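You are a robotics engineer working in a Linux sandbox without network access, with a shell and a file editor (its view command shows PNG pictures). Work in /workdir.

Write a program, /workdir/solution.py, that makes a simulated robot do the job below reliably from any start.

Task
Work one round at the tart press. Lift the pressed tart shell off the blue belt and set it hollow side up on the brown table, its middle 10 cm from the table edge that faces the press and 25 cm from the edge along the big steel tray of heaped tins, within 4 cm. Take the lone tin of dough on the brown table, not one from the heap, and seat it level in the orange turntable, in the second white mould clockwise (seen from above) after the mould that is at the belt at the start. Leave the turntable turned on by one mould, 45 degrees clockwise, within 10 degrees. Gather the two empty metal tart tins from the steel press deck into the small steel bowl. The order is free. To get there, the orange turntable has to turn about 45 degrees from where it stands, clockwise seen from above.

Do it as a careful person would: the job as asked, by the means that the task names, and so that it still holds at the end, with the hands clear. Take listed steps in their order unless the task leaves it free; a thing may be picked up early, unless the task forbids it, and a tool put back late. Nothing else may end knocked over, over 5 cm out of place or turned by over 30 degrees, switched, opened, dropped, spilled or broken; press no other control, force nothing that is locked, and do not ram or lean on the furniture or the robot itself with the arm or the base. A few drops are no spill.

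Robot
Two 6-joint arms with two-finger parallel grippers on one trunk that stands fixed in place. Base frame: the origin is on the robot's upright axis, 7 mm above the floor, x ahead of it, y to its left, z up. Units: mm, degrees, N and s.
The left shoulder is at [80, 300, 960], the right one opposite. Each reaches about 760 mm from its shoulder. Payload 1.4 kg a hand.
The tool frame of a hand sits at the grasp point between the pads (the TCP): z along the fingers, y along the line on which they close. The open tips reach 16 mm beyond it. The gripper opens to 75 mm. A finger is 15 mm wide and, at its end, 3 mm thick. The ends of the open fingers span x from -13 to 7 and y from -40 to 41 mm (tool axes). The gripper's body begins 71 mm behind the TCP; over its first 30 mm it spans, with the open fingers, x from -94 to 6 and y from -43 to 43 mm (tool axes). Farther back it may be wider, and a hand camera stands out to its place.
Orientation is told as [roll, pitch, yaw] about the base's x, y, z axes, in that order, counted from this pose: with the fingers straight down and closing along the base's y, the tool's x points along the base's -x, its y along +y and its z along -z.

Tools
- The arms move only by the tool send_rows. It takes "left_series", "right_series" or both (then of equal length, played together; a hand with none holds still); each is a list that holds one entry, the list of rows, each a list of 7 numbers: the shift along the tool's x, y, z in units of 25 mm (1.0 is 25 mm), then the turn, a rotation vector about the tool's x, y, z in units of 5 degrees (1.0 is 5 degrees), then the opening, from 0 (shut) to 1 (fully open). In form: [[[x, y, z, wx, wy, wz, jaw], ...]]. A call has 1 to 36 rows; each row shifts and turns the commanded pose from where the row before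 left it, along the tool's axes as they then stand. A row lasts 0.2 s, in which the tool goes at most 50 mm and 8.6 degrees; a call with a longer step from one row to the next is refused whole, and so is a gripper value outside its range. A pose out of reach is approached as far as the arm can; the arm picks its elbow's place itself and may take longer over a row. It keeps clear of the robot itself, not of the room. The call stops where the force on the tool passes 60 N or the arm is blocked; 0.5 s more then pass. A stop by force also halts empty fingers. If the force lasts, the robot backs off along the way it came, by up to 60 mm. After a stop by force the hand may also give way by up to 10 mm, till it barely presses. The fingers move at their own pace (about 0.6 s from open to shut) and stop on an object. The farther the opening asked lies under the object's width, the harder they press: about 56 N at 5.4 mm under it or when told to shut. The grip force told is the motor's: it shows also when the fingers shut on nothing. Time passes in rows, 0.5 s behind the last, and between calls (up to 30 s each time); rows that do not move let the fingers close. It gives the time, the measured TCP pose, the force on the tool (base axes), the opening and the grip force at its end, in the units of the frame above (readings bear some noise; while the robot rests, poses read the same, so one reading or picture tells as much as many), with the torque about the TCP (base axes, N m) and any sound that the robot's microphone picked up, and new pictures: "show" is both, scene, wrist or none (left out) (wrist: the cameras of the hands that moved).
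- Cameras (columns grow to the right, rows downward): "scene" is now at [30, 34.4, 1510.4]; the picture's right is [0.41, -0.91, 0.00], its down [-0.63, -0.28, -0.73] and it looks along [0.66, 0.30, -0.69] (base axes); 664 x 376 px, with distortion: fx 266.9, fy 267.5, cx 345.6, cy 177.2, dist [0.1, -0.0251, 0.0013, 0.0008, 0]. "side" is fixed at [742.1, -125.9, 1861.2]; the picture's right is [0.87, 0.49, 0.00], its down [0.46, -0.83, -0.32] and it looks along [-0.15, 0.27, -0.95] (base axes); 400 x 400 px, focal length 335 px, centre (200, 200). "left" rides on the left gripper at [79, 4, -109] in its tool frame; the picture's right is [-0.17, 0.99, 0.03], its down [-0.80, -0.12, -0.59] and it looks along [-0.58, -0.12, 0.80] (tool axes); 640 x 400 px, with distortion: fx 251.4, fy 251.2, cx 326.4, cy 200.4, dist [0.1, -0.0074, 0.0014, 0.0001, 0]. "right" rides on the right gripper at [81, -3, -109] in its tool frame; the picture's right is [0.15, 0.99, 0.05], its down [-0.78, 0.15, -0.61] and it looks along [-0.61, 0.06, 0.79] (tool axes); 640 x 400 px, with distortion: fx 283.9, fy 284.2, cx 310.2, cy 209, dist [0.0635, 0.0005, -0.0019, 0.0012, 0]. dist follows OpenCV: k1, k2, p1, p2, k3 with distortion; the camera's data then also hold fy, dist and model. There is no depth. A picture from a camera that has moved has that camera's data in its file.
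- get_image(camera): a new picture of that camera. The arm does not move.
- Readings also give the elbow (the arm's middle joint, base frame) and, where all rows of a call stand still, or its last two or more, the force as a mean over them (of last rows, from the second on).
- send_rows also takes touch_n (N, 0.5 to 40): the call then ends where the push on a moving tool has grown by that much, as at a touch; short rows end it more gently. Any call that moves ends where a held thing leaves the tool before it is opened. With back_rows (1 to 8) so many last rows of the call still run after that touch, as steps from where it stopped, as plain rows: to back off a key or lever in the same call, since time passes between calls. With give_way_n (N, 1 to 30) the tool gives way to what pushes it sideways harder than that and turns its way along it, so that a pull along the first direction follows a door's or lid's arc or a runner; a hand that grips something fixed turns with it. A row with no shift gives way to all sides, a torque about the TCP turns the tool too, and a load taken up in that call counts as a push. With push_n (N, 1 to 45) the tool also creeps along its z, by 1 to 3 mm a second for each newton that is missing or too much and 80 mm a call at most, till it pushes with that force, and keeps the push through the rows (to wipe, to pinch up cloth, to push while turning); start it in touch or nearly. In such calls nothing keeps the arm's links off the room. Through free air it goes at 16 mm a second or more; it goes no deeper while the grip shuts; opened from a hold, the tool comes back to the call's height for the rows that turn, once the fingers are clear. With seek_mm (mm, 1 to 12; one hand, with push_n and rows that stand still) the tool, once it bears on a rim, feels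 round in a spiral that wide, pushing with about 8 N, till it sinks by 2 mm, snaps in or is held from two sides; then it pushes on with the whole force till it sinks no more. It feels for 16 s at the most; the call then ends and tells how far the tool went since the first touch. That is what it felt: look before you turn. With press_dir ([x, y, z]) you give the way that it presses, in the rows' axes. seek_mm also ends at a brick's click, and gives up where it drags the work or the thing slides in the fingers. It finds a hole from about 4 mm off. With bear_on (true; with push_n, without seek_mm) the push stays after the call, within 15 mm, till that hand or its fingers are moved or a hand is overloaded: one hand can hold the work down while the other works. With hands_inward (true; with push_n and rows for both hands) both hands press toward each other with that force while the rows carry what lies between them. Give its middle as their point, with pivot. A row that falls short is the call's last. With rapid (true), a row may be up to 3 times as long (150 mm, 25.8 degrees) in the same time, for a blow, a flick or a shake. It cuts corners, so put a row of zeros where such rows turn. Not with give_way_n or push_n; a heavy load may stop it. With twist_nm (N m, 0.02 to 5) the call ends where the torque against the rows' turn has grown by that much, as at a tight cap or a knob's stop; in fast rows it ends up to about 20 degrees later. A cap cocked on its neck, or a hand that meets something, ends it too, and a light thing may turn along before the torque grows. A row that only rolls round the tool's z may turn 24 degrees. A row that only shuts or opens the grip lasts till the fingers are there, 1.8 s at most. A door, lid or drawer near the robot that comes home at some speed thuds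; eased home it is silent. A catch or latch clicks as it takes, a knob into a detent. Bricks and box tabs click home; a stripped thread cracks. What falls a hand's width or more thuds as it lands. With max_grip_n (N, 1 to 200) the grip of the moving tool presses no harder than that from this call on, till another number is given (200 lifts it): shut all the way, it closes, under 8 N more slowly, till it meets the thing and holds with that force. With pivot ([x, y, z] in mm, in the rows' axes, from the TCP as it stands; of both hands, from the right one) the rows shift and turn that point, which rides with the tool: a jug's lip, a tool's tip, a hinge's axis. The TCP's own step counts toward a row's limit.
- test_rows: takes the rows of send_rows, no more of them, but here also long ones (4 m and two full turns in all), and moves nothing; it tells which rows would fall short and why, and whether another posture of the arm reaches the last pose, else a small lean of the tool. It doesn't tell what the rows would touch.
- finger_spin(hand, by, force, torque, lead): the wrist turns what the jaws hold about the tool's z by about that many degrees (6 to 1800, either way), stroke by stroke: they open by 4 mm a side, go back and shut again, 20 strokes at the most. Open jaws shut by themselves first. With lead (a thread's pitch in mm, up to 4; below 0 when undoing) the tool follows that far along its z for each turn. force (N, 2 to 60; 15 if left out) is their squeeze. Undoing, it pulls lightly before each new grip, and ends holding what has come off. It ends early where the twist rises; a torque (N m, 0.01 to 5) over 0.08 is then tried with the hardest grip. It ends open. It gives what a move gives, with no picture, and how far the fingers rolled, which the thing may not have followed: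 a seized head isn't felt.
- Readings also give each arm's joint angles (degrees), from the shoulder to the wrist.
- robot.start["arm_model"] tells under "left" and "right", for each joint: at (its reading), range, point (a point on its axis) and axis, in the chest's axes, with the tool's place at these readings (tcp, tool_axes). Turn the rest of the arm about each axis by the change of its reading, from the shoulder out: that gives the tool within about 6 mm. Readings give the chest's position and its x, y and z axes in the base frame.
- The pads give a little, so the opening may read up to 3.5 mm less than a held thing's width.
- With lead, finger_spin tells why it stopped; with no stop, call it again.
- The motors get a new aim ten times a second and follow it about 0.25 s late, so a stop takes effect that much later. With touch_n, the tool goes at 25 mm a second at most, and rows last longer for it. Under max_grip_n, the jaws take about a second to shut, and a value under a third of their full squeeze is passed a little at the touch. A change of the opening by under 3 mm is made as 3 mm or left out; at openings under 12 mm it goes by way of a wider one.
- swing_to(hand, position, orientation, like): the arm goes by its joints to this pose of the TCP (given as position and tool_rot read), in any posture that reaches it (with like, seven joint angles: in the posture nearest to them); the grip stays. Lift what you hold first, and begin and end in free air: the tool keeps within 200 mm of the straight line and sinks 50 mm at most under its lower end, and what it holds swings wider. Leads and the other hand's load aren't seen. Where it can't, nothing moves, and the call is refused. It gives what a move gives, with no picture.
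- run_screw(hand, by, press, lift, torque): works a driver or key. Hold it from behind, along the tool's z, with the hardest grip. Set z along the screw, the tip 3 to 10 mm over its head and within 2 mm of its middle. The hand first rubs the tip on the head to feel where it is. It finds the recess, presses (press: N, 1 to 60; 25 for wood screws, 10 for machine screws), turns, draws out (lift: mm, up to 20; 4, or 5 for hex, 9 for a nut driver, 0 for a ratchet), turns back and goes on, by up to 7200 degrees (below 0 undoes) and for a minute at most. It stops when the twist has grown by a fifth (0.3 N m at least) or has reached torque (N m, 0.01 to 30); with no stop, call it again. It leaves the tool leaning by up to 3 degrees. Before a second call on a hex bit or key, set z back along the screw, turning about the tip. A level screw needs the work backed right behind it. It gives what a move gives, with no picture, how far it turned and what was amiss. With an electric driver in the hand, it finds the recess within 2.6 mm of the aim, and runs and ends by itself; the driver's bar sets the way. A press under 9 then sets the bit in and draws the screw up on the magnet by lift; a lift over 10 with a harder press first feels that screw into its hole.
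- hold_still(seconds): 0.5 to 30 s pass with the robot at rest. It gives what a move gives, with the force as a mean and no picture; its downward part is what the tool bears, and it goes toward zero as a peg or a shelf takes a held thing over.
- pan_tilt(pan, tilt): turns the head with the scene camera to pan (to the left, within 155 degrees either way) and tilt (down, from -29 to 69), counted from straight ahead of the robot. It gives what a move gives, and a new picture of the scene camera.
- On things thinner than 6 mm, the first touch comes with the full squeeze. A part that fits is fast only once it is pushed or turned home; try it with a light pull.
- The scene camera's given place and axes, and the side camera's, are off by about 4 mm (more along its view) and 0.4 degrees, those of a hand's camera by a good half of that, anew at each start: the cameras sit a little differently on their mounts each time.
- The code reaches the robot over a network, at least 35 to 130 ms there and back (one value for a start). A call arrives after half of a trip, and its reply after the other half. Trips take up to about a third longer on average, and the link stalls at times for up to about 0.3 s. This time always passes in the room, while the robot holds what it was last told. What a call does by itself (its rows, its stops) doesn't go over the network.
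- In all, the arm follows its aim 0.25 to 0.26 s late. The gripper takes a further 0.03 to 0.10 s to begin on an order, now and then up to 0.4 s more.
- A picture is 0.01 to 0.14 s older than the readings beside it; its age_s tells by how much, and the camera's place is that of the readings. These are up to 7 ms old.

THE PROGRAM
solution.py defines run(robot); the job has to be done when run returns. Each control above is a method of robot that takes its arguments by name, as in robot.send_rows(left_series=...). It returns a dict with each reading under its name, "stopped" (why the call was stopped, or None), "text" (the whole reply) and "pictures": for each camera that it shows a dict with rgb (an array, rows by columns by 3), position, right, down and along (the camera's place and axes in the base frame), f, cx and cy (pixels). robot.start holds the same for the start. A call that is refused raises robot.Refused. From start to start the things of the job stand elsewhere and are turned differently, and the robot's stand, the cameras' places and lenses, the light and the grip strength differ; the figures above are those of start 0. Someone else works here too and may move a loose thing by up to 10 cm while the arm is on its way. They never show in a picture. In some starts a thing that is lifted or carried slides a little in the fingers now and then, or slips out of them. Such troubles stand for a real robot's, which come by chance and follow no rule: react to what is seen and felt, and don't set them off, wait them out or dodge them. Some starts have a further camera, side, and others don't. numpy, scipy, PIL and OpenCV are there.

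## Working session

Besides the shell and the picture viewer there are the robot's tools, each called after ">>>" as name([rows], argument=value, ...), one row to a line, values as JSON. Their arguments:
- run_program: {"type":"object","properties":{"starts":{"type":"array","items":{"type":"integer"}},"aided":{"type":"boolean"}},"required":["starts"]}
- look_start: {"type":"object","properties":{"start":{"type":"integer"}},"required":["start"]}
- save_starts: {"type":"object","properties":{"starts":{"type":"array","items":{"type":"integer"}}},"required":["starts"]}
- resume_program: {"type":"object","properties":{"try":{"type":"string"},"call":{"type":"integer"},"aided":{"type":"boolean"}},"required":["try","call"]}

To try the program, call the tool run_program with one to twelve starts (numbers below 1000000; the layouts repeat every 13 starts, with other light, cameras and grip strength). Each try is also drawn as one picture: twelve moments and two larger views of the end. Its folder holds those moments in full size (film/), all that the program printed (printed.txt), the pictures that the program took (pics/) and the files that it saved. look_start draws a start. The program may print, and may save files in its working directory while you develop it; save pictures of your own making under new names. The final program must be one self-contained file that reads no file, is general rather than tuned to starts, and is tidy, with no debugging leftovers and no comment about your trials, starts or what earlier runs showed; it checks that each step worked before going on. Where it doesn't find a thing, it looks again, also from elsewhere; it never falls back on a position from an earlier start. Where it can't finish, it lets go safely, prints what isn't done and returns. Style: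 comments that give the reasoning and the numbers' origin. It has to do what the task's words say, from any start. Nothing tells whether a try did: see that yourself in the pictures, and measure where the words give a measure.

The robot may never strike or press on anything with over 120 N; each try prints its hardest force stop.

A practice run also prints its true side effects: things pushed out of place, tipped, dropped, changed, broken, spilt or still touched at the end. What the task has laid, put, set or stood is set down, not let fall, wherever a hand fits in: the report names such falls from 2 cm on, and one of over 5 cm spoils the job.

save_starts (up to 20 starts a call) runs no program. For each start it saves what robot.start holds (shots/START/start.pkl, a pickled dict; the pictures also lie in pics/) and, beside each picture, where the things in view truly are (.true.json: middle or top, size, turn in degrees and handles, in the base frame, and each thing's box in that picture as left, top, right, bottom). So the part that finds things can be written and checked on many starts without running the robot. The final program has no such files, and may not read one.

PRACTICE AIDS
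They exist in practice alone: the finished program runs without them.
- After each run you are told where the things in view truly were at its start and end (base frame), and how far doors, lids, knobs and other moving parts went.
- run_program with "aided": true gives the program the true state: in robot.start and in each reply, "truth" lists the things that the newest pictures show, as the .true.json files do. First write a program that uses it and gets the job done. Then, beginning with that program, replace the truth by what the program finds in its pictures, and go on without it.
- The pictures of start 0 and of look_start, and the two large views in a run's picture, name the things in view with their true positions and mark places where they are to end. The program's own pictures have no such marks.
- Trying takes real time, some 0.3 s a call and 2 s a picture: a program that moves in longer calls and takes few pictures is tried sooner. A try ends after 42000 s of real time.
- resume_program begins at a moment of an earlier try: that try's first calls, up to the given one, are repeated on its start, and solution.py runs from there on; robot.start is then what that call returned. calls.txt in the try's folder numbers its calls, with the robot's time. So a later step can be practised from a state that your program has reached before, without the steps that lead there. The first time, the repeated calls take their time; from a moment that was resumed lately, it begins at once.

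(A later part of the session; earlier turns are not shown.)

```bash
cd /workdir && cat src/p6_round.py
```

```text
# ---------------------------------------------------------------- the round

TINS = ("first empty tin", "second empty tin")


def tuck(arm, azimuth):
    """Fold the arm, with the hand well over anything on a bench, and turn it to an azimuth."""
    folded = arm.chain.inverse(pose(arm.chain.base + 250 * X + 70 * Z, aim(0, 80)))
    raised = arm.calibration.joints(shifted(arm.tool, max(arm.chain.base[2] + 40 - arm.tool[2, 3], 0) * Z))
    arm.follow([raised, np.r_[raised[0], folded[1:]], np.r_[azimuth, folded[1:]]], 240.0)


def overview(arm, pan, unfold):
    """A head picture; the arm would hide the work, so it waits at the robot's side meanwhile.

    Where the press stands right behind the shoulder, the arm also has to unfold away from it.
    """
    azimuth = arm.joints[0]
    tuck(arm, 140.0)
    arm.anchor()
    if unfold:
        arm.follow([(140, 55, 25, 90, 0, 0)], 200.0)
    reply = arm.robot.pan_tilt(pan=float(pan), tilt=48.0)
    tuck(arm, azimuth)
    return Picture(reply["pictures"]["scene"])


def survey(robot, arm):
    """Map the work place and the things in it; also gives the way to get that head picture again."""
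    for aside, unfold in product((0, 15, -15, 45, -45), (False, True)):
        look_over = partial(overview, arm, robot.start["head pan, tilt"][0] + aside, unfold)
        with suppress(Trouble):
            picture = look_over()
            room = Room(picture)
            break
    else:
        raise Trouble("press, belt and table are not to be seen")

    for names, kind, place, free_part in ((TINS, TIN, DECK, FREE_DECK),
                                          (["tart shell"], SHELL, BELT, BELT),
                                          (["tin of dough"], DOUGH, TABLE, FREE_TABLE),
                                          (["bowl"], BOWL, TABLE, FREE_TABLE)):
        middle = room.middle(free_part)
        seen = [one for one in room.search(picture, kind, middle, 260) if room.within(place, one.centre)
                and room.within(BELT, one.centre) == (place is BELT)]
        for name in names:
            if seen:
                room.note(name, kind, seen.pop(0).centre, doubt=3.0)
            else:    # the hand's camera will search the open part of that surface
                room.note(name, kind, middle, doubt=np.inf)
    return room, look_over


class Round:
    """The steps of the job, each with the check that tells whether it is done."""

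    def __init__(self, arm, room, look_over):
        self.arm, self.room, self.hand = arm, room, Hand(arm, room, look_over)
        self.seated = False    # whether the tin of dough was in its mould when it was last seen

    @property
    def pushed(self):
        """Whether the turntable may have moved since it was last seen."""
        return np.isinf(self.room.pins[0].doubt)

    def calibrate(self):
        """Look at the ejector pins from the kinds of posture that the work needs."""
        sightings = self.arm.calibration.sightings
        front = self.room.axis + 110 * unit(level(self.arm.chain.base - self.room.axis)) + MOULD_FLOOR * Z
        for roll, pitch in ((0, 75), (85, 70), (85, 45), (0, 50), (-85, 50), (-60, 70)):
            # The hand may be 40 mm off at first; the pins are 103 mm apart.
            with suppress(Hopeless):
                self.hand.view(front, 230, [roll], [pitch], reach=45.0 if len(sightings) < 6 else 25.0)
        if len(sightings) < 6:
            raise Trouble("the hand's camera does not make out the moulds")

    # The tin of dough

    def dough_is_seated(self):
        tin = self.hand.find("tin of dough")
        if self.pushed:
            self.measure_turn(tin)
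        # The recess leaves the tin 2 mm of play; one that sits on the recess's wall is farther off.
        self.seated = self.hand.lies_at("tin of dough", tin, self.room.moulds[0], tolerance=5)
        return self.seated

    def seat_dough(self):
        hand, mould = self.hand, self.room.moulds[0]
        if not hand.load:
            off = level(self.room.things["tin of dough"].centre - mould)
            if length(off) < 22:    # its foot is in the recess already
                return self.nudge_dough(off)
            try:
                hand.take("tin of dough")
            except Hopeless:
                return hand.draw_nearer("tin of dough")
        release = partial(hand.choose_release, mould, range(-8, 9, 4))
        hand.travel(hand.above(release()))
        hand.look()
        hand.set_down(release())

    def nudge_dough(self, off):
        """Push the rim that lies on the mould's top inward, till the tin sinks into its seat."""
        hand, arm = self.hand, self.arm
        outside, inside = (hand.fingertips_at(self.room.moulds[0] + way * unit(off) + 3 * Z, 80)
                           for way in (DOUGH.radius + length(off) + 20, DOUGH.radius + 3))
        arm.opening = 0
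        hand.travel(shifted(outside, 25 * Z))
        self.room.set_turn(self.room.turned, doubt=np.inf)
        arm.slide(outside, 40.0)
        arm.settle(outside)
        arm.slide(inside, 25.0)
        hand.withdraw()

    # The turntable

    def measure_turn(self, tin):
        """The moulds look alike, so the tin tells roughly how far they have gone, and the pins exactly."""
        room, spoke = self.room, level(tin.centre - self.room.axis)
        if abs(length(spoke) - MOULD_CIRCLE) < 10:
            room.set_turn(wrap(room.first_bearing - bearing(spoke)), doubt=np.inf)
        picture = self.hand.view(room.moulds[0], 240)
        pairs = [(pin.centre, picture.at_height(seen.centre, pin.centre[2]))
                 for pin in room.pins for seen in picture.find(PIN, pin.centre, 35)[:1]]
        ahead = [wrap(bearing(believed - room.axis) - bearing(seen - room.axis)) for believed, seen in pairs]
        room.set_turn(room.turned + np.median(ahead or 0), doubt=3.0)

    def table_is_turned(self):
        if not (self.dough_is_seated() if self.pushed else self.seated):
            raise Hopeless("the turntable is not turned on without the tin in its mould")
        return abs(self.room.turned - 45) < 4    # well within the 10 degrees allowed

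    def turn_table(self):
        """Push a mould on by its side, with the shut fingers in the notch beside it."""
        room, hand, arm = self.room, self.hand, self.arm
        missing = 45 - room.turned
        # At 165 mm from the axis the fingers have 4.5 degrees of play in the notch.
        play = 4.5 * np.sign(missing)
        stroke = np.clip(missing, -50, 50) + play
        toward_arm = bearing(arm.chain.base - room.axis) + stroke / 2
        notch = toward_arm + wrap(room.first_bearing - room.turned + 22.5 - toward_arm, 45)

        def at(gone, height=PLATE_TOP + 13):
            return hand.fingertips_at(room.axis + turn(Z, notch - gone) @ (165 * X) + height * Z, 60)

        arm.opening = 0
        hand.travel(at(0, MOULD_TOP + 22))
        arm.settle(at(0, MOULD_TOP + 22))
        arm.slide(at(0), 40.0)
        arm.settle(at(0), tolerance=2.5, tries=2)

        room.set_turn(45.0, doubt=np.inf)
        room.note("tin of dough", DOUGH, room.moulds[0], doubt=np.inf)
        # The soft arm trails by centimetres, so each step is led by the lag of the one before.
        for gone in [*np.linspace(0, stroke, int(abs(stroke) / 8) + 2)[1:], stroke, stroke]:
            lag = arm.command - arm.joints
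            if length(arm.force) > 40:
                raise Trouble("the turntable does not give way")
            arm.follow([arm.calibration.joints(at(gone)) + lag], 40.0)
        arm.slide(at(stroke - play), 40.0)
        arm.slide(at(stroke - play, MOULD_TOP + 30))

    # The shell

    def shell_is_placed(self):
        shell = self.hand.find("tart shell")
        if "tart shell" in self.hand.slipped:    # it is to be set down, even if it has fallen on its place
            return False
        # Of the 40 mm allowed, 10 are kept for the error of the table's edges.
        return self.hand.lies_at("tart shell", shell, self.room.shell_goal, tolerance=30)

    def place_shell(self):
        hand = self.hand
        if hand.load in TINS:    # it has served as a rake
            return self.gather_tin(hand.load)
        if not hand.load:
            try:
                hand.take("tart shell")
            except Hopeless:
                return self.rake_shell()
        # Half of the 40 mm allowed may go for reach; a tin's height too high, it would lie on something.
        release = partial(hand.choose_release, self.room.shell_goal, range(-20, 7, 2), leeway=20, highest=13)
        hand.travel(hand.above(release()))
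        hand.look()
        hand.set_down(release())

    def rake_shell(self):
        """Draw a shell that lies beyond the fingers back along the belt; a held tin reaches 50 mm farther."""
        room, hand = self.room, self.hand
        shell = room.things["tart shell"].centre
        tin = next((name for name in TINS if not self.tin_is_gathered(name)), None)
        if not tin or not room.within(BELT, shell):
            raise Hopeless("the hand cannot get at the tart shell")
        hand.take(tin)
        # On the line y = 0 the shell lies wholly on the belt, close to its near edge.
        x, _, z = into(room.frame, shell)
        hand.rake("tart shell", out_of(room.frame, [x - 100, 0, z + 100 * BELT_SLOPE]))

    # The empty tins

    def tin_is_gathered(self, name):
        room, hand = self.room, self.hand
        if name not in room.things:
            return True
        last = room.things[name]
        if np.isinf(last.doubt) and length(level(last.centre - room.things["bowl"].centre)) < BOWL.radius:
            # It left the fingers over the bowl. Two tins nest and look like one,
            # so it also has to show that none has jumped out.
            bowl, picture = hand.find("bowl").centre, self.arm.look()
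            inside = bowl + (BOWL_FLOOR + TIN.height - BOWL.height) * Z
            if picture.find(TIN, inside, 12, LIKELY, 0.5, lean=10.0) and not hand.spot(name, picture, bowl, 160):
                del room.things[name]
                room.tins_in_bowl += 1
                return True
        hand.find(name)
        return False

    def gather_tin(self, name):
        hand = self.hand
        if not hand.load:
            if not np.isfinite(self.room.things["bowl"].doubt):
                hand.find("bowl")
            hand.take(name)
        else:
            hand.find("bowl")
        release = partial(hand.choose_release, leeway=10, tilts=range(-18, 31, 3))
        hand.travel(hand.above(release(self.room.things["bowl"].centre)))
        hand.set_down(release(hand.confirm("bowl", hand.look())))

    # All of it

    def accomplish(self, is_done, act):
        """Act until a look shows the step done."""
        for tries_left in range(9, -1, -1):
            try:
                if not self.hand.load and is_done():
                    return True
                if tries_left:
                    act()
            except Trouble as trouble:
                print(f"Trouble: {trouble}.")
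                self.hand.recover()
                if isinstance(trouble, Hopeless):
                    break
        self.hand.put_back()
        return False

    def work(self):
        """Do the steps, and give those that are not done."""
        front_tin, rear_tin = (
            (f"put the {name} into the bowl", partial(self.tin_is_gathered, name), partial(self.gather_tin, name))
            for name in sorted(TINS, key=lambda name: into(self.room.frame, self.room.things[name].centre)[1]))
        # The front tin lies on the dough's way. The dough stands where the shell is to go, and
        # it marks its mould during the turn. The rear tin may be needed as a rake for the shell.
        steps = [front_tin,
                 ("seat the tin of dough in its mould", self.dough_is_seated, self.seat_dough),
                 ("turn the turntable on by one mould", self.table_is_turned, self.turn_table),
                 ("set the tart shell on the table", self.shell_is_placed, self.place_shell),
                 rear_tin]
        self.calibrate()
        for _, is_done, act in steps:
            self.accomplish(is_done, act)
        # A second pass looks whether all still holds, and mends what does not.
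        return [task for task, is_done, act in steps if not self.accomplish(is_done, act)]


def run(robot):
    arm = Arm(robot, "left")    # the press stands on that side
    try:
        undone = Round(arm, *survey(robot, arm)).work()
    except Trouble as trouble:
        undone = [f"the whole round, since {trouble}"]
    with suppress(Trouble):
        tuck(arm, arm.joints[0])
    print("Not done: " + "; ".join(undone) + "." if undone else "The round is done.")
```

```bash
cd /workdir && cat src/p5_hand.py
```

```text
# ---------------------------------------------------------------- handling things

@dataclass(frozen=True)
class Grip:
    """A way to take a dish."""
    point: tuple            # where in the tool frame the rim's plane is gripped
    before: float           # how far before the dish's middle that is
    rolls: tuple
    pitch: float            # the best one; far things force a flatter one
    opening: float
    slope: float = 0        # of the last stretch of the approach, unless that runs along the fingers
    wall: float = 0         # the slope of a pinched wall, which comes to lie flat between the pads
    force: float = 0
    widths: tuple = ()      # the readings between which the dish is held
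    let_go: float = OPEN    # the opening that frees it


# Tins and shell are nearly as wide as the jaws, so the empty ones are pinched by the near wall.
# That is 3 to 4 mm thick and slopes outward; with jaws over 20 mm the lower finger would
# meet the ground first. The shell gets less than the 7 N that dent food. The tin of dough is
# taken across its rim, so that no finger touches the dough; it centres itself on a flat approach,
# and the pads meet the rim only when the finger ends are right down at the table.
GRIPS = {
    TIN: Grip((-1, 0, 8), 31.5, (90, -90), 52, 17, wall=42, force=15, widths=(1.5, 8), let_go=14),
    SHELL: Grip((-1, 0, 7), 32.0, (90, -90), 49, 19, wall=49, force=4, widths=(2, 11), let_go=16),
    DOUGH: Grip((-2, 0, 5), 0.0, (0,), 65, OPEN, slope=35, force=20, widths=(60, 73)),
}
# Shut fingertips aimed 7 mm too deep rest on a full tin with some 3 N, as soft as the stretched arm is.
DRAG = Grip((-1, 0, 7), 18.0, (90, -90), 35, 0, slope=80)


def cheapest(tools, costs, complaint):
    if not np.isfinite(costs.min()):
        raise Hopeless(complaint)
    return tools[costs.argmin()]


class Hand:
    """Finds, takes and sets down the things of a room with one arm."""

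    def __init__(self, arm, room, look_over):
        self.arm, self.room, self.look_over = arm, room, look_over
        self.load = None      # the name of the thing in the fingers
        self.origin = None    # the spot it was taken from
        self.grip = None      # the way it was taken
        self.hold = None      # its rim's pose in the tool frame
        self.slipped = set()  # the things that have left the fingers by themselves

    # Getting about

    def outline(self, opening):
        points = self.arm.outline(opening)
        return np.r_[points, out_of(self.hold, self.origin.kind.outline)] if self.load else points

    def clearance(self, tools, margin, opening=None):
        if opening is None:
            opening = max(self.arm.width, self.arm.opening)
        return self.room.headroom(out_of(tools, self.outline(opening)), margin).min(-1)

    def travel(self, goal):
        """Go to a pose over all that is in the way; a load stays low, so that it cannot fall far."""
        arm, start = self.arm, self.arm.tool
        # Halfway, the hand is turned as its joints have it, so that it rolls the way they allow.
        halfway = arm.calibration.tool((arm.joints + arm.calibration.joints(goal)) / 2)
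        halfway[:3, 3] = (start + goal)[:3, 3] / 2
        line = np.concatenate([[start], straight(start, halfway, 16), straight(halfway, goal, 16)])
        places = line[:, :3, 3]
        lowest = places[:, 2].min() if self.load else places[:, 2].max()
        # The margins cover the centimetre by which the moving arm trails or cuts corners.
        needed = np.clip(places[:, 2] + 19 - self.clearance(line, margin=12), lowest, lowest + 200)
        ramps = (needed - length(level(places - places[:, None]))).max(1)    # of 45 degrees
        for rise in range(0, 150, 10):
            over = shifted(line, np.outer(ramps + rise - places[:, 2], Z))
            way = np.concatenate([straight(start, over[0], 4), over[1:], straight(over[-1], goal, 4)])
            postures = np.clip(arm.calibration.joints(way), Chain.LOW, Chain.HIGH)
            if self.clearance(arm.calibration.tool(postures[3:-4]), margin=12).min() > 16:
                return arm.follow(postures, 100.0 if self.load else 200.0)
        raise Trouble("there is no clear way for the hand")

    # Looking

    def look(self, reach=14.0):
        """A hand picture; each known rim that it shows well improves the calibration."""
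        arm, picture = self.arm, self.arm.look()
        if self.load:
            self.check_hold(picture)
            picture.hide(out_of(arm.tool @ self.hold, 1.1 * self.origin.kind.outline))
        for spot in [*self.room.pins, *self.room.things.values()]:
            # It has to be some 20 pixels across, not too flat an ellipse, and nearly all in view.
            sight = picture.eye - spot.centre
            if (np.isfinite(spot.doubt) and length(sight) < 250 + 5 * spot.kind.radius
                    and unit(sight)[2] > 0.4 and picture.shows(spot.centre + spot.kind.outline).mean() > 0.85):
                for seen in picture.find(spot.kind, spot.centre, reach)[:1]:
                    arm.calibration.add(arm.joints, picture.eye, seen.centre, spot)
        if arm.calibration.sightings:
            arm.calibration.fit()
        picture.place = arm.tool @ arm.mount
        return picture

    def view(self, point, distance, rolls=range(-90, 91, 45), pitches=range(30, 81, 10), reach=14.0):
        """Look at a point from that distance, as steeply as the arm allows."""
        swing, pitch, roll, aside = choices((-25, 0, 25), pitches, rolls, (-0.4, 0, 0.4))
        axes = aim(self.arm.azimuth(point) + swing, pitch, roll)
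        # This line of sight passes midway between the fingertips and the picture's upper edge.
        rays = np.einsum("nij,nj->ni", axes, unit(aside[:, None] * Y + Z - 0.27 * X))
        tools = pose(point - distance * rays - axes @ self.arm.mount[:3, 3], axes)
        if not self.load:
            self.arm.opening = OPEN
        # One unit of cost is worth 8 degrees of steepness; a load is not to be rolled over.
        costs = (angle_between(rays, -Z) / 8 + np.abs(swing) / 25 + 3 * np.abs(aside)
                 + np.abs(roll - self.arm.joints[5]) / (20 if self.load else 200) + self.arm.strain(tools) / 3
                 + 8 * self.room.screened(point - distance * rays, point)
                 + np.where(self.clearance(tools, margin=15) > 22, 0, np.inf))
        self.travel(cheapest(tools, costs, "the hand cannot get a view"))
        return self.look(reach)

    def spot(self, name, picture, near, reach):
        """Enter a thing in the map if the picture shows it, and not as one of the other things."""
        things, kind = self.room.things, self.room.things[name].kind
        others = [spot for other, spot in things.items() if other != name and np.isfinite(spot.doubt)]
        for one in self.room.search(picture, kind, near, reach):
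            if all(length(picture.at_height(one.centre, spot.centre[2]) - spot.centre) > spot.kind.radius
                   for spot in others):
                self.room.note(name, kind, one.centre, doubt=6.0)
                return one
        return None

    def find(self, name):
        """Look for a thing: where it was last, then as far as it may have been moved, then all over."""
        last = self.room.things[name].centre
        with suppress(Trouble):
            picture = self.view(last, 240)
            seen = self.spot(name, picture, last, 15) or self.spot(name, picture, last, 130)
            if seen:
                return seen
        if self.spot(name, self.look_over(), self.room.middle(WORK_AREA), 400):
            last = self.room.things[name].centre
        for point in [last, *(last + circle(110, 4))]:
            with suppress(Trouble):
                seen = self.spot(name, self.view(point, 320), point, 150)
                if seen:
                    return seen
        raise Hopeless(f"the {name} is nowhere to be seen")

    def confirm(self, name, picture):
        """Where a thing is by a close picture; it may have been moved meanwhile."""
        last = self.room.things[name]
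        before = last.centre
        if unit(picture.eye - before)[2] < 0.2:    # a rim seen at under 12 degrees is hardly more than a line
            return before
        seen = self.spot(name, picture, before, 15)
        # Once it has been missed and then found at the same place again, it is just hard to see from here.
        if not seen and not last.missed:
            last.missed = True
            raise Trouble(f"the {name} does not show where it was")
        return seen.centre if seen else before

    def lies_at(self, name, seen, goal, tolerance):
        """Whether a thing just seen lies level at a goal.

        From above, two pixels of error look like a lean of 15 degrees,
        so in a near miss a flatter view has the last word.
        """
        def fits(one):
            return length(level(one.centre - goal)) < tolerance and angle_between(one.normal, Z) < 9

        if not fits(seen) and length(level(seen.centre - goal)) < tolerance + 5:
            place = self.room.things[name].centre
            seen = self.spot(name, self.view(place, 220, [0], [40, 50, 60]), place, 15) or seen
        return fits(seen)

    def check_hold(self, picture=None):
        """Feel that the load is still there, and see how it sits now."""
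        kind, arm = self.origin.kind, self.arm
        thinnest, thickest = self.grip.widths
        if not thinnest < arm.width < thickest:
            self.slipped.add(self.load)
            raise Trouble(f"the {self.part_with()} is not between the fingers")
        if picture:
            rim = arm.tool @ self.hold
            for seen in picture.find(kind, rim[:3, 3], 18, normal=rim[:3, 2], lean=10.0)[:1]:
                picture.weigh(kind, seen, rim[:3, 3], doubt=4.0)
                self.hold = np.linalg.inv(arm.tool) @ seen.frame

    def part_with(self):
        """The load has left the fingers, and is to be sought below them."""
        name, self.load = self.load, None
        self.room.note(name, self.origin.kind, (self.arm.tool @ self.hold)[:3, 3], doubt=np.inf)
        return name

    # Taking

    def choose_grip(self, spot, grip):
        """Of the poses for a grip from all sides, the one with most room, ease and view."""
        swing, pitch, roll = choices(range(-90, 91, 6), np.arange(grip.pitch + 8, 10, -2), grip.rolls)
        axes = aim(self.arm.azimuth(spot.centre) + swing, pitch, roll)
        tools = pose(spot.centre - grip.before * unit(level(axes[..., 2])) - axes @ grip.point, axes)
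        points = self.outline(grip.opening)
        # The finger ends may brush the ground; parts farther back are to keep off everything.
        grace = np.clip(12 - 0.3 * (TIP[2] - points[:, 2]), 0, None)
        room_left = (self.room.headroom(out_of(tools, points), 6, ignore=spot) + grace).min(-1)
        # One unit of cost is worth 5 degrees off the best pitch, or 2 mm less room.
        costs = (np.abs(swing) / 20 + np.abs(pitch - grip.pitch) / 5 + (roll < 0) / 2 + self.arm.strain(tools)
                 + 8 * self.room.screened((tools @ self.arm.mount)[:, :3, 3], spot.centre)
                 + np.where(room_left > 3, np.maximum(12 - room_left, 0) / 2, np.inf))
        return cheapest(tools, costs, f"the hand cannot get at the {spot.kind.name}")

    def approach(self, name, grip):
        """Bring the fingers to a thing, looking twice more on the way; gives the pose aimed at."""
        arm, spot = self.arm, self.room.things[name]
        tool = self.choose_grip(spot, grip)
        offset = shifted(tool, -spot.centre)
        # From 26 mm back, the fingertips are well clear of the rim and hide little of it.
        back = -26 * (aim(bearing(tool[:3, 2]), grip.slope)[:, 2] if grip.slope else tool[:3, 2])
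        arm.opening = grip.opening
        self.travel(shifted(tool, back + 35 * Z))
        arm.anchor()
        places = [spot.centre, self.confirm(name, self.look())]
        arm.slide(shifted(offset, places[-1] + back))
        arm.settle(shifted(offset, places[-1] + back))
        # A glint or a finger before the rim can spoil one picture of the three.
        tool = shifted(offset, np.median([*places, self.confirm(name, self.look())], axis=0))
        arm.land(tool, back)
        return tool

    def take(self, name):
        grip = GRIPS[self.room.things[name].kind]
        tool = self.approach(name, grip)
        axes = aim(0, grip.wall, np.copysign(90, self.arm.joints[5])).T if grip.wall else tool[:3, :3].T
        self.grip, self.hold = grip, pose(grip.point + grip.before * axes[:, 0], axes)
        if grip.wall:
            # Half shut, the lower finger is off the ground, so that the wall can be taken deeper.
            self.arm.set_jaws(grip.opening - 7, grip.force)
            self.arm.land(shifted(tool, 2 * tool[:3, 2]), -tool[:3, 2])
        self.arm.set_jaws(0, grip.force)
        self.load, self.origin = name, self.room.things.pop(name)
        self.check_hold()
        self.lift_off(tool)
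        self.look()

    def draw_nearer(self, name):
        """Drag a full tin that is too far for a grip, where the camera under the hand would meet the table."""
        spot = self.room.things[name]
        shifts = np.outer(range(10, 51, 10), unit(level(self.arm.chain.base - spot.centre)))
        # All along the way, its whole rim has to stay over free and level ground.
        heights = self.room.headroom(spot.centre + shifts[:, None] + circle(DOUGH.radius, 16), 0, ignore=spot)
        shifts = shifts[np.logical_and.accumulate((np.abs(heights - DOUGH.height) < 3).all(1))]
        if not len(shifts):
            raise Hopeless(f"the hand cannot get at the {name}")
        end = shifted(self.approach(name, DRAG), shifts[-1])
        self.room.note(name, DOUGH, spot.centre + shifts[-1], doubt=np.inf)
        self.arm.slide(shifted(end, -6 * Z), 30.0)
        self.arm.slide(shifted(end, 40 * Z))

    def rake(self, name, goal):
        """Turn the held tin over, lower its far edge into a dish, and draw that to a goal."""
        arm, spot = self.arm, self.room.things[name]
        edge = max(out_of(self.hold, circle(TIN.radius, 36)), key=lambda point: point[2])
        # The round edge still hooks the dish 18 mm before its middle. It should only brush
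        # the floor, 10 mm under the rim, or the dish tips; the stretched arm stops 2 mm short.
        swing, pitch, before = choices(range(-18, 19, 6), range(0, 21, 4), (0, 6, 12, 18))
        axes = aim(arm.azimuth(spot.centre) + swing, pitch, -np.copysign(90, arm.joints[5]))
        tools = pose(spot.centre - 12 * Z - before[:, None] * unit(level(axes[..., 2])) - axes @ edge, axes)
        tool = cheapest(tools, arm.strain(tools) + before / 2, f"the {name} is out of reach")
        shift = goal - spot.centre
        self.travel(shifted(tool, 35 * Z + shift / 5))
        arm.anchor()
        self.look()
        self.room.note(name, spot.kind, goal, doubt=np.inf)
        arm.land(tool, Z)
        arm.slide(shifted(tool, shift), 25.0)
        arm.slide(shifted(tool, shift + 35 * Z))

    def lift_off(self, tool):
        """Raise the load; its rim may lie under the turntable's edge or a bar, so draw it clear first."""
        shifts = np.concatenate([np.zeros((1, 3)), *(circle(way, 12) for way in (10, 20, 30))])
        rims = self.origin.centre + shifts[:, None] + circle(self.origin.kind.radius, 20)
        shift = shifts[(self.room.headroom(rims, margin=7) < -5).sum(1).argmin()]
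        if shift.any():
            self.arm.slide(shifted(tool, shift + 9 * Z), 40.0)
        self.arm.slide(shifted(tool, shift + 28 * Z))

    # Setting down

    def choose_release(self, target, tilts, leeway=0.0, highest=30.0):
        """The pose that brings the load lowest over a target, within a leeway of it and not too high.

        A tilt lowers the load's far side, and stands the fingers more upright.
        """
        arm, hold = self.arm, self.hold
        upright = facing(hold[:3, 2]).T
        upright = turn(Z, -bearing(upright[:, 2])) @ upright
        shifts = np.unique(np.r_[np.zeros((1, 3)), circle(leeway / 2, 6), circle(leeway, 12)], axis=0)
        swing, tilt, which = choices(range(-45, 46, 15), tilts, range(len(shifts)))
        shifts = shifts[which.astype(int)] @ turn(Z, arm.azimuth(target)).T
        axes = turn(Z, arm.azimuth(target) + swing) @ turn(Y, tilt) @ upright
        tools = pose(target + shifts - axes @ hold[:3, 3], axes)
        rise = 2 - self.clearance(tools, margin=6, opening=self.grip.let_go)
        tools = shifted(tools, rise[:, None] * Z)
        # One unit of cost is worth 2 mm of height.
        costs = (np.where(rise < highest, rise / 2, np.inf) + np.abs(tilt) / 10 + np.abs(swing) / 20
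                 + length(shifts) / 10 + arm.strain(tools))
        return cheapest(tools, costs, f"the place for the {self.load} is taken or out of reach")

    def above(self, release):
        """A pose over a release, clear of the rims around it, and nearer so that the arm need not stretch."""
        way = Z - 0.25 * unit(level(release[:3, 2]))
        return shifted(release, (18 - self.clearance(release, margin=25)) * way)

    def set_down(self, release):
        arm = self.arm
        arm.anchor()
        arm.slide(self.above(release))
        arm.settle(self.above(release), tolerance=2.5, tries=2)
        arm.land(release, Z)
        self.check_hold()
        self.slipped.discard(self.part_with())
        arm.set_jaws(self.grip.let_go)
        self.withdraw()

    def withdraw(self):
        """Draw the fingers back along themselves, from under any rim, then lift them clear."""
        tool = self.arm.tool
        tool = shifted(tool, 10 * Z - 20 * tool[:3, 2])
        self.arm.slide(tool, 40.0)
        self.arm.slide(shifted(tool, np.clip(25 - self.clearance(tool, margin=40), 10, 90) * Z), 90.0)

    def recover(self):
        """After trouble, get the hand free, with its load if it still holds that."""
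        with suppress(Trouble):
            if self.load:
                self.check_hold()
        with suppress(Trouble):
            if not self.load and self.arm.opening == 0 and self.arm.width > 1:    # on something unknown
                self.arm.set_jaws(self.grip.let_go if self.grip else OPEN)
            self.withdraw()
        self.arm.anchor()

    def put_back(self):
        """Set a load that cannot be delivered down where it came from."""
        for _ in range(3):
            if not self.load:
                return
            try:
                release = self.choose_release(self.origin.centre, leeway=30, tilts=range(-20, 11, 5))
                self.travel(self.above(release))
                self.set_down(release)
            except Trouble:
                self.recover()

    def fingertips_at(self, point, pitch):
        axes = aim(self.arm.azimuth(point), pitch)
        return pose(point - axes @ TIP, axes)
```

```bash
cd /workdir && cat src/p1_base.py src/p2_vision.py
```

```text
"""One round at the tart press.

The head camera maps the work place, and the left arm does the work. Its readings
are degrees off, so it learns its own errors from the round things that its hand
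camera sees, and looks again from close by before every grip and every release.
Each step is repeated until a picture shows it done.

Units are mm, degrees and N. A pose is a 4 x 4 matrix in the base frame.
"""
from contextlib import suppress
from dataclasses import dataclass
from functools import partial
from itertools import product

import cv2
import numpy as np
from scipy.ndimage import gaussian_filter, map_coordinates
from scipy.optimize import least_squares
from scipy.spatial.transform import Rotation

X, Y, Z = np.eye(3)


class Trouble(Exception):
    """A step did not work out; the text tells what was seen or felt."""


class Hopeless(Trouble):
    """Trouble that the same try would meet again."""


# ---------------------------------------------------------------- geometry

def length(vectors):
    return np.linalg.norm(vectors, axis=-1)


def unit(vectors):
    return vectors / (length(vectors)[..., None] + 1e-12)


def dot(a, b):
    return np.sum(a * b, axis=-1)


def level(vectors):
    """The horizontal part."""
    return vectors * np.array([1.0, 1.0, 0.0])


def bearing(vectors):
    return np.degrees(np.arctan2(vectors[..., 1], vectors[..., 0]))


def angle_between(a, b):
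    return np.degrees(np.arccos(np.clip(dot(unit(a), unit(b)), -1, 1)))


def wrap(degrees, period=360.0):
    return (degrees + period / 2) % period - period / 2


def turn(axis, degrees):
    """The rotation about a unit axis; an array of angles gives a stack of them."""
    angle = np.radians(degrees)[..., None, None]
    cross = np.cross(np.eye(3), axis)
    return np.eye(3) + np.sin(angle) * cross + (1 - np.cos(angle)) * (cross @ cross)


def facing(normal):
    """The least rotation that takes z to the normal."""
    return turn(unit(np.cross(Z, normal) + 1e-9 * X), angle_between(Z, normal))


def pose(position, rotation=np.eye(3)):
    position = np.asarray(position, float)
    matrix = np.zeros(np.broadcast_shapes(position.shape[:-1], rotation.shape[:-2]) + (4, 4))
    matrix[..., :3, :3], matrix[..., :3, 3], matrix[..., 3, 3] = rotation, position, 1
    return matrix


def shifted(frame, shift):
    return pose(frame[..., :3, 3] + shift, frame[..., :3, :3])


def straight(start, end, count):
    """That many poses on the straight way from start to end, without start."""
    spin = Rotation.from_matrix(start[:3, :3].T @ end[:3, :3]).as_rotvec()
    shares = np.linspace(0, 1, count + 1)[1:, None]
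    return pose(start[:3, 3] + shares * (end - start)[:3, 3],
                start[:3, :3] @ Rotation.from_rotvec(shares * spin).as_matrix())


def out_of(frame, points):
    """Points given in a frame (or in each of a stack of frames), in its parent's axes."""
    origin = frame[..., None, :3, 3] if frame.ndim > 2 else frame[:3, 3]
    return np.asarray(points, float) @ np.swapaxes(frame[..., :3, :3], -1, -2) + origin


def into(frame, points):
    return (points - frame[:3, 3]) @ frame[:3, :3]


def circle(radius, count):
    return turn(Z, np.arange(count) * 360 / count) @ (radius * X)


FINGERS_DOWN = np.diag([-1.0, 1.0, -1.0])


def aim(azimuth, pitch, roll=0.0):
    """Tool axes with the fingers toward the azimuth, pitch below level; roll 0 has level jaws."""
    return turn(Z, azimuth) @ turn(Y, pitch - 90.0) @ FINGERS_DOWN @ turn(Z, roll)


def choices(*ranges):
    """All combinations of the ranges, as one array for each range."""
    return np.array(list(product(*ranges)), float).T


# ---------------------------------------------------------------- pictures

@dataclass(frozen=True)
class Line:
    """A circle that shows on a round thing, at some depth under its rim."""
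    radius: float
    depth: float
    channel: str
    mark: str    # "bright", "dark" or "outline"


@dataclass(frozen=True)
class Kind:
    """A kind of round thing: a dish that narrows from its rim to its foot."""
    name: str
    radius: float
    foot: float
    height: float
    pastry: bool
    vagueness: float    # the share by which its size in a picture varies with the light
    lines: tuple

    @property
    def outline(self):
        return np.r_[circle(self.radius, 20), circle(self.foot, 12) - self.height * Z]


# The sizes are the equipment's, as measured in calibrated hand pictures.
PIN = Kind("ejector pin", 14.0, 14.0, 0.0, False, 0.012, (Line(13.95, 0, "grey", "dark"),))
MOULD = Kind("mould", 49.0, 49.0, 31.0, False, 0.04, (Line(44.0, 0, "blue", "bright"),))
TIN = Kind("empty tin", 35.0, 21.0, 12.5, False, 0.045,
           (Line(33.2, 0, "grey", "bright"), Line(20.0, 11.0, "grey", "bright")))
DOUGH = Kind("tin of dough", 35.3, 21.0, 13.0, True, 0.02, (Line(33.6, 0, "blue", "bright"),))
BOWL = Kind("bowl", 50.5, 35.5, 60.5, False, 0.012, (Line(49.3, 0, "blue", "bright"),))
SHELL = Kind("tart shell", 35.2, 23.0, 13.5, True, 0.02, (Line(35.2, 0, "pastry", "outline"),))


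@dataclass
class Sighting:
    """The middle of a rim, the way its hollow faces, and how well it showed (0 to 1)."""
    centre: np.ndarray
    normal: np.ndarray
    score: float

    @property
    def frame(self):
        return pose(self.centre, facing(self.normal))


# A score is about the share of a rim that shows as a clean edge. Clutter can feign half
# a circle, so that much is enough only where the rim is expected anyway.
SURE, LIKELY = 0.64, 0.5


class Picture:
    """A picture with its camera's pose and lens."""

    def __init__(self, data, place=None):
        self.place = given_place(data) if place is None else place
        self.focal = np.array([data["f"], data.get("fy", data["f"])])
        self.middle = np.array([data["cx"], data["cy"]])
        self.distortion = data.get("dist", np.zeros(5))
        # Logarithms make edges and hues independent of the exposure; the 12
        # grey levels added keep the grain in dark parts from counting.
        smooth = gaussian_filter(np.asarray(data["rgb"], np.float32), (0.6, 0.6, 0))
        red, green, blue = np.moveaxis(np.log(smooth + 12), -1, 0)
        self.channels = {"grey": (red + green + blue) / 3, "blue": blue,
                         "redness": red - green, "yellowness": green - blue,
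                         "pastry": np.maximum(smooth[..., 1] - smooth[..., 2], 0) / 60}
        self.hidden = np.zeros(red.shape, np.uint8)

    @property
    def eye(self):
        return self.place[:3, 3]

    def pixels(self, points):
        x, y, depth = np.moveaxis(into(self.place, points), -1, 0)
        x, y = x / np.maximum(depth, 1e-3), y / np.maximum(depth, 1e-3)
        k1, k2, p1, p2, k3 = self.distortion
        r2 = np.minimum(x * x + y * y, 3)    # the polynomial folds back outside the picture
        gain = 1 + r2 * (k1 + r2 * (k2 + r2 * k3)) + 2 * np.clip(p1 * y + p2 * x, -0.1, 0.1)
        return np.stack([x * gain + p2 * r2, y * gain + p1 * r2], -1) * self.focal + self.middle

    def at_height(self, point, height):
        """Where the line of sight through a point has that height."""
        return self.eye + (point - self.eye) * (height - self.eye[2]) / (point - self.eye)[2]

    def values(self, channel, pixels):
        return map_coordinates(self.channels[channel], [pixels[..., 1], pixels[..., 0]],
                               order=1, mode="nearest")

    def colour(self, channel, points):
        return self.values(channel, self.pixels(points))

    def shows(self, points):
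        pixels = self.pixels(points)
        inner = np.clip(pixels, 3, np.array(self.hidden.shape[::-1]) - 4)
        column, row = np.moveaxis(np.round(inner).astype(int), -1, 0)
        return (pixels == inner).all(-1) & (self.hidden[row, column] == 0)

    def hide(self, corners):
        """Leave out what lies behind a convex body."""
        outline = np.clip(self.pixels(corners), -5000, 5000).astype(np.int32)
        cv2.fillConvexPoly(self.hidden, cv2.convexHull(outline), 1)

    def snap(self, pixels, normals, reach, channel, mark):
        """Slide each pixel along its normal to the strongest mark; gives places and strengths."""
        tries = pixels[:, None] + normals[:, None] * np.arange(-reach, reach + 0.1, 0.25)[:, None]

        def contrast(way):
            def at(offset):
                return self.values(channel, tries + offset * way[:, None])

            if mark == "outline":
                return at(-0.7) - at(0.7)
            return (2 * at(0) - at(-1.5) - at(1.5)) * (1 if mark == "bright" else -1)

        # Specks and lines that cross have as much contrast lengthwise, and drop out.
        strength = contrast(normals) - np.abs(contrast(across(normals)))
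        return tries[np.arange(len(pixels)), strength.argmax(1)], strength.max(1)

    def rings(self, kind, near, reach, normal, share):
        """The likeliest places for the kind's rim within reach of a point, in the plane through it.

        The picture is laid onto the plane of each line, where that is a circle.
        The score is 1 when edges run along it all round, 0 on plain or random ground.
        """
        frame, step = pose(near, facing(normal)), kind.radius / 28    # about a pixel of a close picture
        grid = plane_grid(reach + 1.2 * kind.radius, step)
        spokes = plane_grid(33, 1) @ [1, 1j, 0]
        scores, in_view, whole = 0, 0, 0
        for line in kind.lines:
            points = out_of(frame, grid - line.depth * Z)
            flat = self.colour(line.channel, points)
            seen = cv2.erode(self.shows(points).astype(np.uint8), np.ones((3, 3)))
            slope = gaussian_filter(flat, 1, order=(0, 1)) + 1j * gaussian_filter(flat, 1, order=(1, 0))
            # Squaring drops the edges' sign; slopes under 1.5 % a step are mostly grain.
            edges = seen * slope ** 2 / (np.abs(slope) ** 2 + 0.015 ** 2)
            band = np.exp(-((np.abs(spokes) - line.radius / step) / 1.5) ** 2 / 2)
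            band *= self.unmasked(kind, line, frame, line.radius * unit(plane_grid(33, 1)) - line.depth * Z)
            kernel = band * np.exp(2j * np.angle(spokes))
            scores += cv2.filter2D(edges.real, -1, kernel.real) + cv2.filter2D(edges.imag, -1, kernel.imag)
            in_view, whole = in_view + cv2.filter2D(seen.astype(float), -1, band), whole + band.sum()
        scores *= (length(grid) <= reach) / np.maximum(in_view, share * whole)
        found = []
        for _ in range(3 + int(reach / 20)):
            best = grid.reshape(-1, 3)[scores.argmax()]
            found.append(Sighting(out_of(frame, best), normal, scores.max()))
            scores *= length(grid - best) > kind.radius / 4
        return found

    def unmasked(self, kind, line, frame, points):
        """Which of a line's points, given in the dish's frame, show through its opening."""
        eye = into(frame, self.eye)
        crossing = eye + (points - eye) * eye[2] / (eye[2] + line.depth)
        return (line.depth == 0) | (length(crossing) < kind.radius - 4)

    def refine(self, kind, rough, lean, share):
        """Fit a dish's place and lean to its lines, in ever narrower bands; gives the share that is found."""
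        circles = np.array([circle(line.radius, 72) - line.depth * Z for line in kind.lines])

        def frame(fit):
            return pose(fit[:3], facing(rough.normal) @ turn(X, fit[3]) @ turn(Y, fit[4]))

        def trace(line, points, reach):
            pixels = self.pixels(out_of(frame(fit), points))
            normals = across(unit(np.roll(pixels, -1, 0) - np.roll(pixels, 1, 0)))
            normals *= np.sign(np.sum(normals * (pixels - pixels.mean(0))))
            marks, strength = self.snap(pixels, normals, reach, line.channel, line.mark)
            in_view = self.shows(out_of(frame(fit), points)) & self.unmasked(kind, line, frame(fit), points)
            return marks, normals, in_view, in_view & (strength > 0.03)

        def misses(trial):
            pixels = dot(self.pixels(out_of(frame(trial), circles[found])) - marks[found], normals[found])
            return np.r_[pixels / 0.7, 3 * trial[3:] / lean]    # a mark is good to 0.7 pixels

        fit = np.r_[rough.centre, 0, 0]
        for reach in (5, 3, 2, 1):
            marks, normals, in_view, found = map(np.array, zip(*[
                trace(line, points, reach) for line, points in zip(kind.lines, circles)]))
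            if found.sum() < 12 or reach == 1:
                break
            fit = least_squares(misses, fit, loss="cauchy", ftol=1e-3).x
        return Sighting(fit[:3], frame(fit)[:3, 2], found.sum() / max(in_view.sum(), 54 * share))

    def find(self, kind, near, reach, least=SURE, share=1.0, normal=Z, lean=3.0):
        """The kind's dishes within reach of a point, the best first.

        A dish loses score where less than that share of it is in view.
        """
        found = []
        for rough in self.rings(kind, near, reach, normal, share):
            if rough.score < least - 0.2:
                break
            fine = self.refine(kind, rough, lean, share)
            fine.score = (rough.score + fine.score) / 2
            # A rim's size tells its distance to some percent; much more off is another circle.
            fits = abs(length(fine.centre - self.eye) / length(rough.centre - self.eye) - 1) < 0.15
            if fine.score > least and fits and self.holds_pastry(kind, fine) == kind.pastry:
                found.append(fine)
        return distinct(found, kind.radius)

    def weigh(self, kind, sighting, expected, doubt):
        """Move a sighting along its line of sight to the weighted mean of seen and expected distance."""
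        seen, ray = length(sighting.centre - self.eye), unit(sighting.centre - self.eye)
        share = 1 / (1 + (doubt / (kind.vagueness * seen)) ** 2)
        sighting.centre = sighting.centre + share * dot(expected - sighting.centre, ray) * ray

    def holds_pastry(self, kind, sighting):
        """Pastry is over twice as green as blue, metal and plastic are even; the limit lies halfway."""
        disc = np.concatenate([circle(share * kind.radius, 16) for share in (0.2, 0.4, 0.6)])
        return np.median(self.colour("yellowness", out_of(sighting.frame, disc))) > 0.35


def distinct(sightings, apart):
    """The sightings by falling score, less those that repeat a better one."""
    ranked = sorted(sightings, key=lambda sighting: -sighting.score)
    return [one for rank, one in enumerate(ranked)
            if all(length(one.centre - better.centre) > apart for better in ranked[:rank])]


def across(directions):
    """Picture directions turned by a quarter."""
    return directions[..., ::-1] * [1, -1]


def given_place(data):
    axes = np.array([data["right"], data["down"], data["along"]]).T
    return pose(data["position"], Rotation.from_matrix(axes).as_matrix())


def plane_grid(half, step):
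    """A square of points in the plane z = 0, rows along y."""
    ticks = step * np.arange(-int(half / step), int(half / step) + 1)
    x, y = np.meshgrid(ticks, ticks)
    return np.stack([x, y, 0 * x], -1).astype(float)
```

```bash
cd /workdir && head -90 runs/029_start47/dbg.txt | cut -c1-170; cat t24.py; cat mon.py; ls runs/029_start47 runs/029_start47/pics | head -30
```

```text
[6]  look pin[-0.4_0.__0.6] pin[1.5_-0.8_-1.1] pin[0.6_1.2_-1.2] pin[-0.2_0.1_0.3] tin[9.3_-8.3_-13.3]
[8]  look pin[0.2_-0.4_-0.4] pin[0.9_-2.4_-2.4]
[10]  look pin[0.5_0.2_-0.3] pin[4.8_-3.2_-4.8]
[12]  look pin[-0.6_0.2_0.4] pin[9._-1.1_-3.7] pin[3.5_3.6_-1._] pin[-0.5_0.__0.7] tin[3._-1.6_-1.8]
[14]  look pin[-0.6_-0.5_2.1]
[16]  look pin[1.1_0.3_0.2] pin[0.5_-1.2_0.8]
[16] cal [ 0.4 -1.2  0.1  0.   0.3 -1.1  1.4 -4.1 -1.  -1.4] mount [-2.4  3.3 -0.6] axis [567.7 516.1 815.7] {'first empty tin': ([167.0, -174.0], 3.0), 'second empty tin
[18]  look pin[0.5_1.5_-2.5] tin[2.1_0.9_-3.5]
[18]  spot first empty tin 15 [ 168.  -173.3   12.4] s 0.84 lean 3 el 71 
[18] grip empty tin at [ 142.  -198.7   18.8] pitch 52 swing -0 roll 86 elbow 109
[21]  look tin[12.3_-9.5_-18.3]
[21]  spot first empty tin 15 [ 168.7 -172.5   11.8] s 0.80 lean 5 el 47 
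[22]   settle 0 [ 0.1  0.5 -1. ] F [0.3 1.2 2.2]
[23]  look tin[10.2_-8.2_-12.1]
[23]  spot first empty tin 15 [ 168.2 -177.1   13.7] s 0.77 lean 5 el 39 
[25]   settle 1 [-5.   1.2  1. ] F [-11.7   0.9   6.6]
[26]   land 3 [-5.1  1.4  1.5] F [-4.8  0.8  4. ]
[27]   jaws (10, 15) 11.20 0.00
[28]   settle 0 [-1.3 -0.   0.8] F [-6.6  1.5  3.4]
[28]   land 1 [-1.3 -0.   0.8] F [-6.6  1.5  3.4]
[29]   jaws (0, 15) 2.20 19.20
[31]  look 
[31]   hold [-1.  21.1 31.4] [ -0.   74.3 -66.9] w 2.20 
[31] release at [ 533.1 -364.7   73.4] pitch 27 swing -32 roll 109 elbow 30 rim [ 0.   0.  17.5] tilt 15
[33]  look bowl[-1.2_2.4_3._]
[33]   hold [-1.  21.1 31.4] [ -0.   74.3 -66.9] w 2.20 
[33]  spot bowl 15 [ 566.8 -378.1   62.5] s 0.84 lean 1 el 33 
[33] release at [ 531.5 -365.1   73.4] pitch 27 swing -32 roll 109 elbow 33 rim [ 0.   0.  15.5] tilt 15
[36]   settle 1 [-0.6 -0.7  1.5] F [-0.2  0.1 -0.7]
[37]   settle 0 [0.6 1.7 0.8] F [-4.2  2.8  1.4]
[37]   land 1 [0.6 1.7 0.8] F [-4.2  2.8  1.4]
[38]   jaws (14,) 14.30 0.10
[42]  look bowl[-0.6_2.3_0.9]
[42]  spot bowl 15 [ 565.1 -376.8   61. ] s 0.89 lean 2 el 36 
[45]  look bowl[1.1_0.9_-0._]
[45]  spot first empty tin 15 NONE 
[45]  spot first empty tin 130 NONE 
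[50]  spot first empty tin 400 [230.3 -95.9  12.4] s 0.65 lean 0 el 45 
[52]  look pin[-1.2_1.3_-2.1] shell[2.8_1.5_-4._] tin[0.3_1.3_-1.4]
[52]  spot first empty tin 150 [229.5 -95.4  12.5] s 0.86 lean 1 el 67 
[52] grip empty tin at [ 209.9 -126.1   18.8] pitch 52 swing 13 roll 74 elbow 75
[55]  look tin[15.9_-7._-18.5]
[55]  spot first empty tin 15 [230.3 -94.5  11.4] s 0.81 lean 7 el 47 
[56]   settle 0 [-0.4  0.8  1. ] F [ 0.7 -0.4  1.7]
[57]  look 
[57]  spot first empty tin 15 [229.8 -94.8  11.6] s 0.76 lean 0 el 39 
[60]   settle 2 [-2.3 -0.   0.6] F [-9.2  1.   5.1]
[60]   land 3 [-2.3 -0.   0.6] F [-9.2  1.   5.1]
[61]   jaws (10, 15) 12.30 0.00
[63]   settle 1 [2.2 0.3 0.5] F [ 3.8 -0.8 -0.4]
[63]   land 2 [2.2 0.3 0.5] F [ 3.8 -0.8 -0.4]
[64]   jaws (0, 15) 2.80 18.40
[67]  look 
[67]   hold [-1.  21.1 31.4] [ -0.   74.3 -66.9] w 2.80 
[67] release at [ 528.  -368.5   74.5] pitch 33 swing -31 roll 111 elbow 26 rim [-4.6 -1.9 14.6] tilt 9
[69]  look bowl[-2.5_-2.5_1.3]
[69]   hold [-3.5 20.8 26.6] [ -7.9  69.2 -71.8] w 2.80 
[69]  spot bowl 15 [ 565.7 -380.8   61.4] s 0.84 lean 1 el 36 
[69] release at [ 534.5 -368.9   72.6] pitch 28 swing -31 roll 102 elbow 29 rim [ 0.   0.  17.5] tilt 18
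[72]   settle 1 [ 0.2 -0.   0. ] F [ 1.9 -1.   1.1]
[73]   settle 0 [-0.1  1.4  1.1] F [-7.   5.8  0.7]
[73]   land 1 [-0.1  1.4  1.1] F [-7.   5.8  0.7]
[74]   jaws (14,) 13.70 0.00
[78]  look bowl[1.9_0.4_-0.5]
[78]  spot bowl 15 [ 566.4 -379.1   60.2] s 0.84 lean 1 el 50 
[79]  spot first empty tin 160 NONE 
[81]  look dough[-0.8_1.2_2.2]
[81]  spot tin of dough 15 [ 416.2 -219.3   13.5] s 0.94 lean 2 el 55 
[81] grip tin of dough at [ 411.6 -221.7   14.4] pitch 37 swing 0 roll 1 elbow 45
[84]  look 
[84]  spot tin of dough 15 [ 414.9 -218.2   13.2] s 0.92 lean 1 el 19 
[89]   settle 4 [-0.1  0.2 -0.3] F [ 3.5 -1.1 -0.2]
[90]  look 
[91]   settle 0 [ 0.6 -0.6  1.7] F [-8.3  4.1  2. ]
[91]   land 1 [ 0.6 -0.6  1.7] F [-8.3  4.1  2. ]
[92]   jaws (0, 20) 68.90 17.60
[94]  look 
[94]   hold [-2.  0.  5.] [-79.9   0.  -60.2] w 68.90 
[94] release at [   4.6 -139.6   87.2] pitch 37 swing 0 roll 1 elbow 116 rim [ 0.   0.  15.8] tilt 0
[96]  look 
[96]   hold [-2.  0.  5.] [-79.9   0.  -60.2] w 68.90 
[96] release at [   4.6 -139.6   87.2] pitch 37 swing 0 roll 1 elbow 116 rim [ 0.   0.  15.8] tilt 0
[99]   settle 1 [ 0.3 -0.9  0.1] F [ 2.8  0.2 -0.4]
[100]   settle 0 [ 0.4 -0.4 -0.6] F [-0.2  0.3  2.1]
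[100]   land 1 [ 0.4 -0.4 -0.6] F [-0.2  0.3  2.1]
[101]   jaws (75.0,) 75.00 0.00
[105]  look pin[-0.5_-2.8_-0.8]
[105]  spot tin of dough 15 [   7.  -133.6   72.4] s 0.84 lean 12 el 71 
[107]  look pin[7.2_0.2_-4.3] dough[0.2_0.2_-2._]
[107]  spot tin of dough 15 [   6.4 -134.6   69.9] s 0.89 lean 1 el 45 
import mon,cv2,numpy as np,sys
exec(open('src/p1_base.py').read()+open('src/p2_vision.py').read())
for rn in sys.argv[1:]:
    L=mon.load(rn); out=[]
    for i,r in enumerate(L):
        if 'left' not in r.get('pictures',{}) or i==0: continue
        t=[t for t in r['truth'] if t['name']=='small steel bowl']
        if not t: continue
        t=t[0]; p=Picture(r['pictures']['left']); c=np.array(t['centre'])+30*Z
        if length(p.eye-c)>330 or unit(p.eye-c)[2]<0.7: continue
        b=p.find(BOWL,c,45,lean=8.)
        if not b: continue
        n=sum(x['name']=='browned tart tin' and np.linalg.norm(np.array(x['centre'])-t['centre'])<25 for x in r['truth'])
        f=p.find(TIN,b[0].centre-43*b[0].normal,12,0.3,0.5,lean=10.0)
        out.append(f"{i}:n{n}:{f[0].score:.2f}" if f else f"{i}:n{n}:-")
    print(rn[-10:],*out)
import pickle,sys,cv2,numpy as np
def load(run):
    L=pickle.load(open(f'{run}/log.pkl','rb'))
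    for r in L:
        for p in r.get('pictures',{}).values():
            if p.get('png') is not None: p['rgb']=np.ascontiguousarray(cv2.imdecode(p['png'],1)[:,:,::-1])
    return L
def grid(ims,cols,scale=1):
    h=max(i.shape[0] for i in ims);w=max(i.shape[1] for i in ims)
    ims=[cv2.copyMakeBorder(i,0,h-i.shape[0],0,w-i.shape[1],0) for i in ims]
    while len(ims)%cols: ims.append(ims[0]*0)
    g=np.vstack([np.hstack(ims[i:i+cols]) for i in range(0,len(ims),cols)])
    return cv2.resize(g,None,fx=scale,fy=scale,interpolation=cv2.INTER_AREA if scale<1 else cv2.INTER_CUBIC)
if __name__=='__main__':
    L=load(sys.argv[1]); cols=int(sys.argv[2]); sc=float(sys.argv[3]); ims=[]
    items=sys.argv[4:] or [f'{i}:{c}' for i,r in enumerate(L) if i for c in r.get('pictures',{})]
    for it in items:
        i,c=(it+':').split(':')[:2]; r=L[int(i)]; c=c or list(r['pictures'])[0]
        c={'l':'left','r':'right','s':'scene','d':'side'}.get(c,c)
        im=r['pictures'][c]['rgb'][:,:,::-1].copy(); cv2.putText(im,f"{i} {r['tag']}",(5,20),0,0.7,(0,255,0),2); ims.append(im)
    cv2.imwrite('tmp/a.png',grid(ims,cols,sc))
runs/029_start47:
calls.txt
dbg.txt
film
film.png
log.pkl
pics
printed.txt
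solution.py

runs/029_start47/pics:
000_left.json
000_left.png
000_right.json
000_right.png
000_scene.json
000_scene.png
000_side.json
000_side.png
004_scene.json
004_scene.png
008_left.json
008_left.png
010_left.json
010_left.png
013_left.json
013_left.png
015_left.json
015_left.png
018_left.json
```

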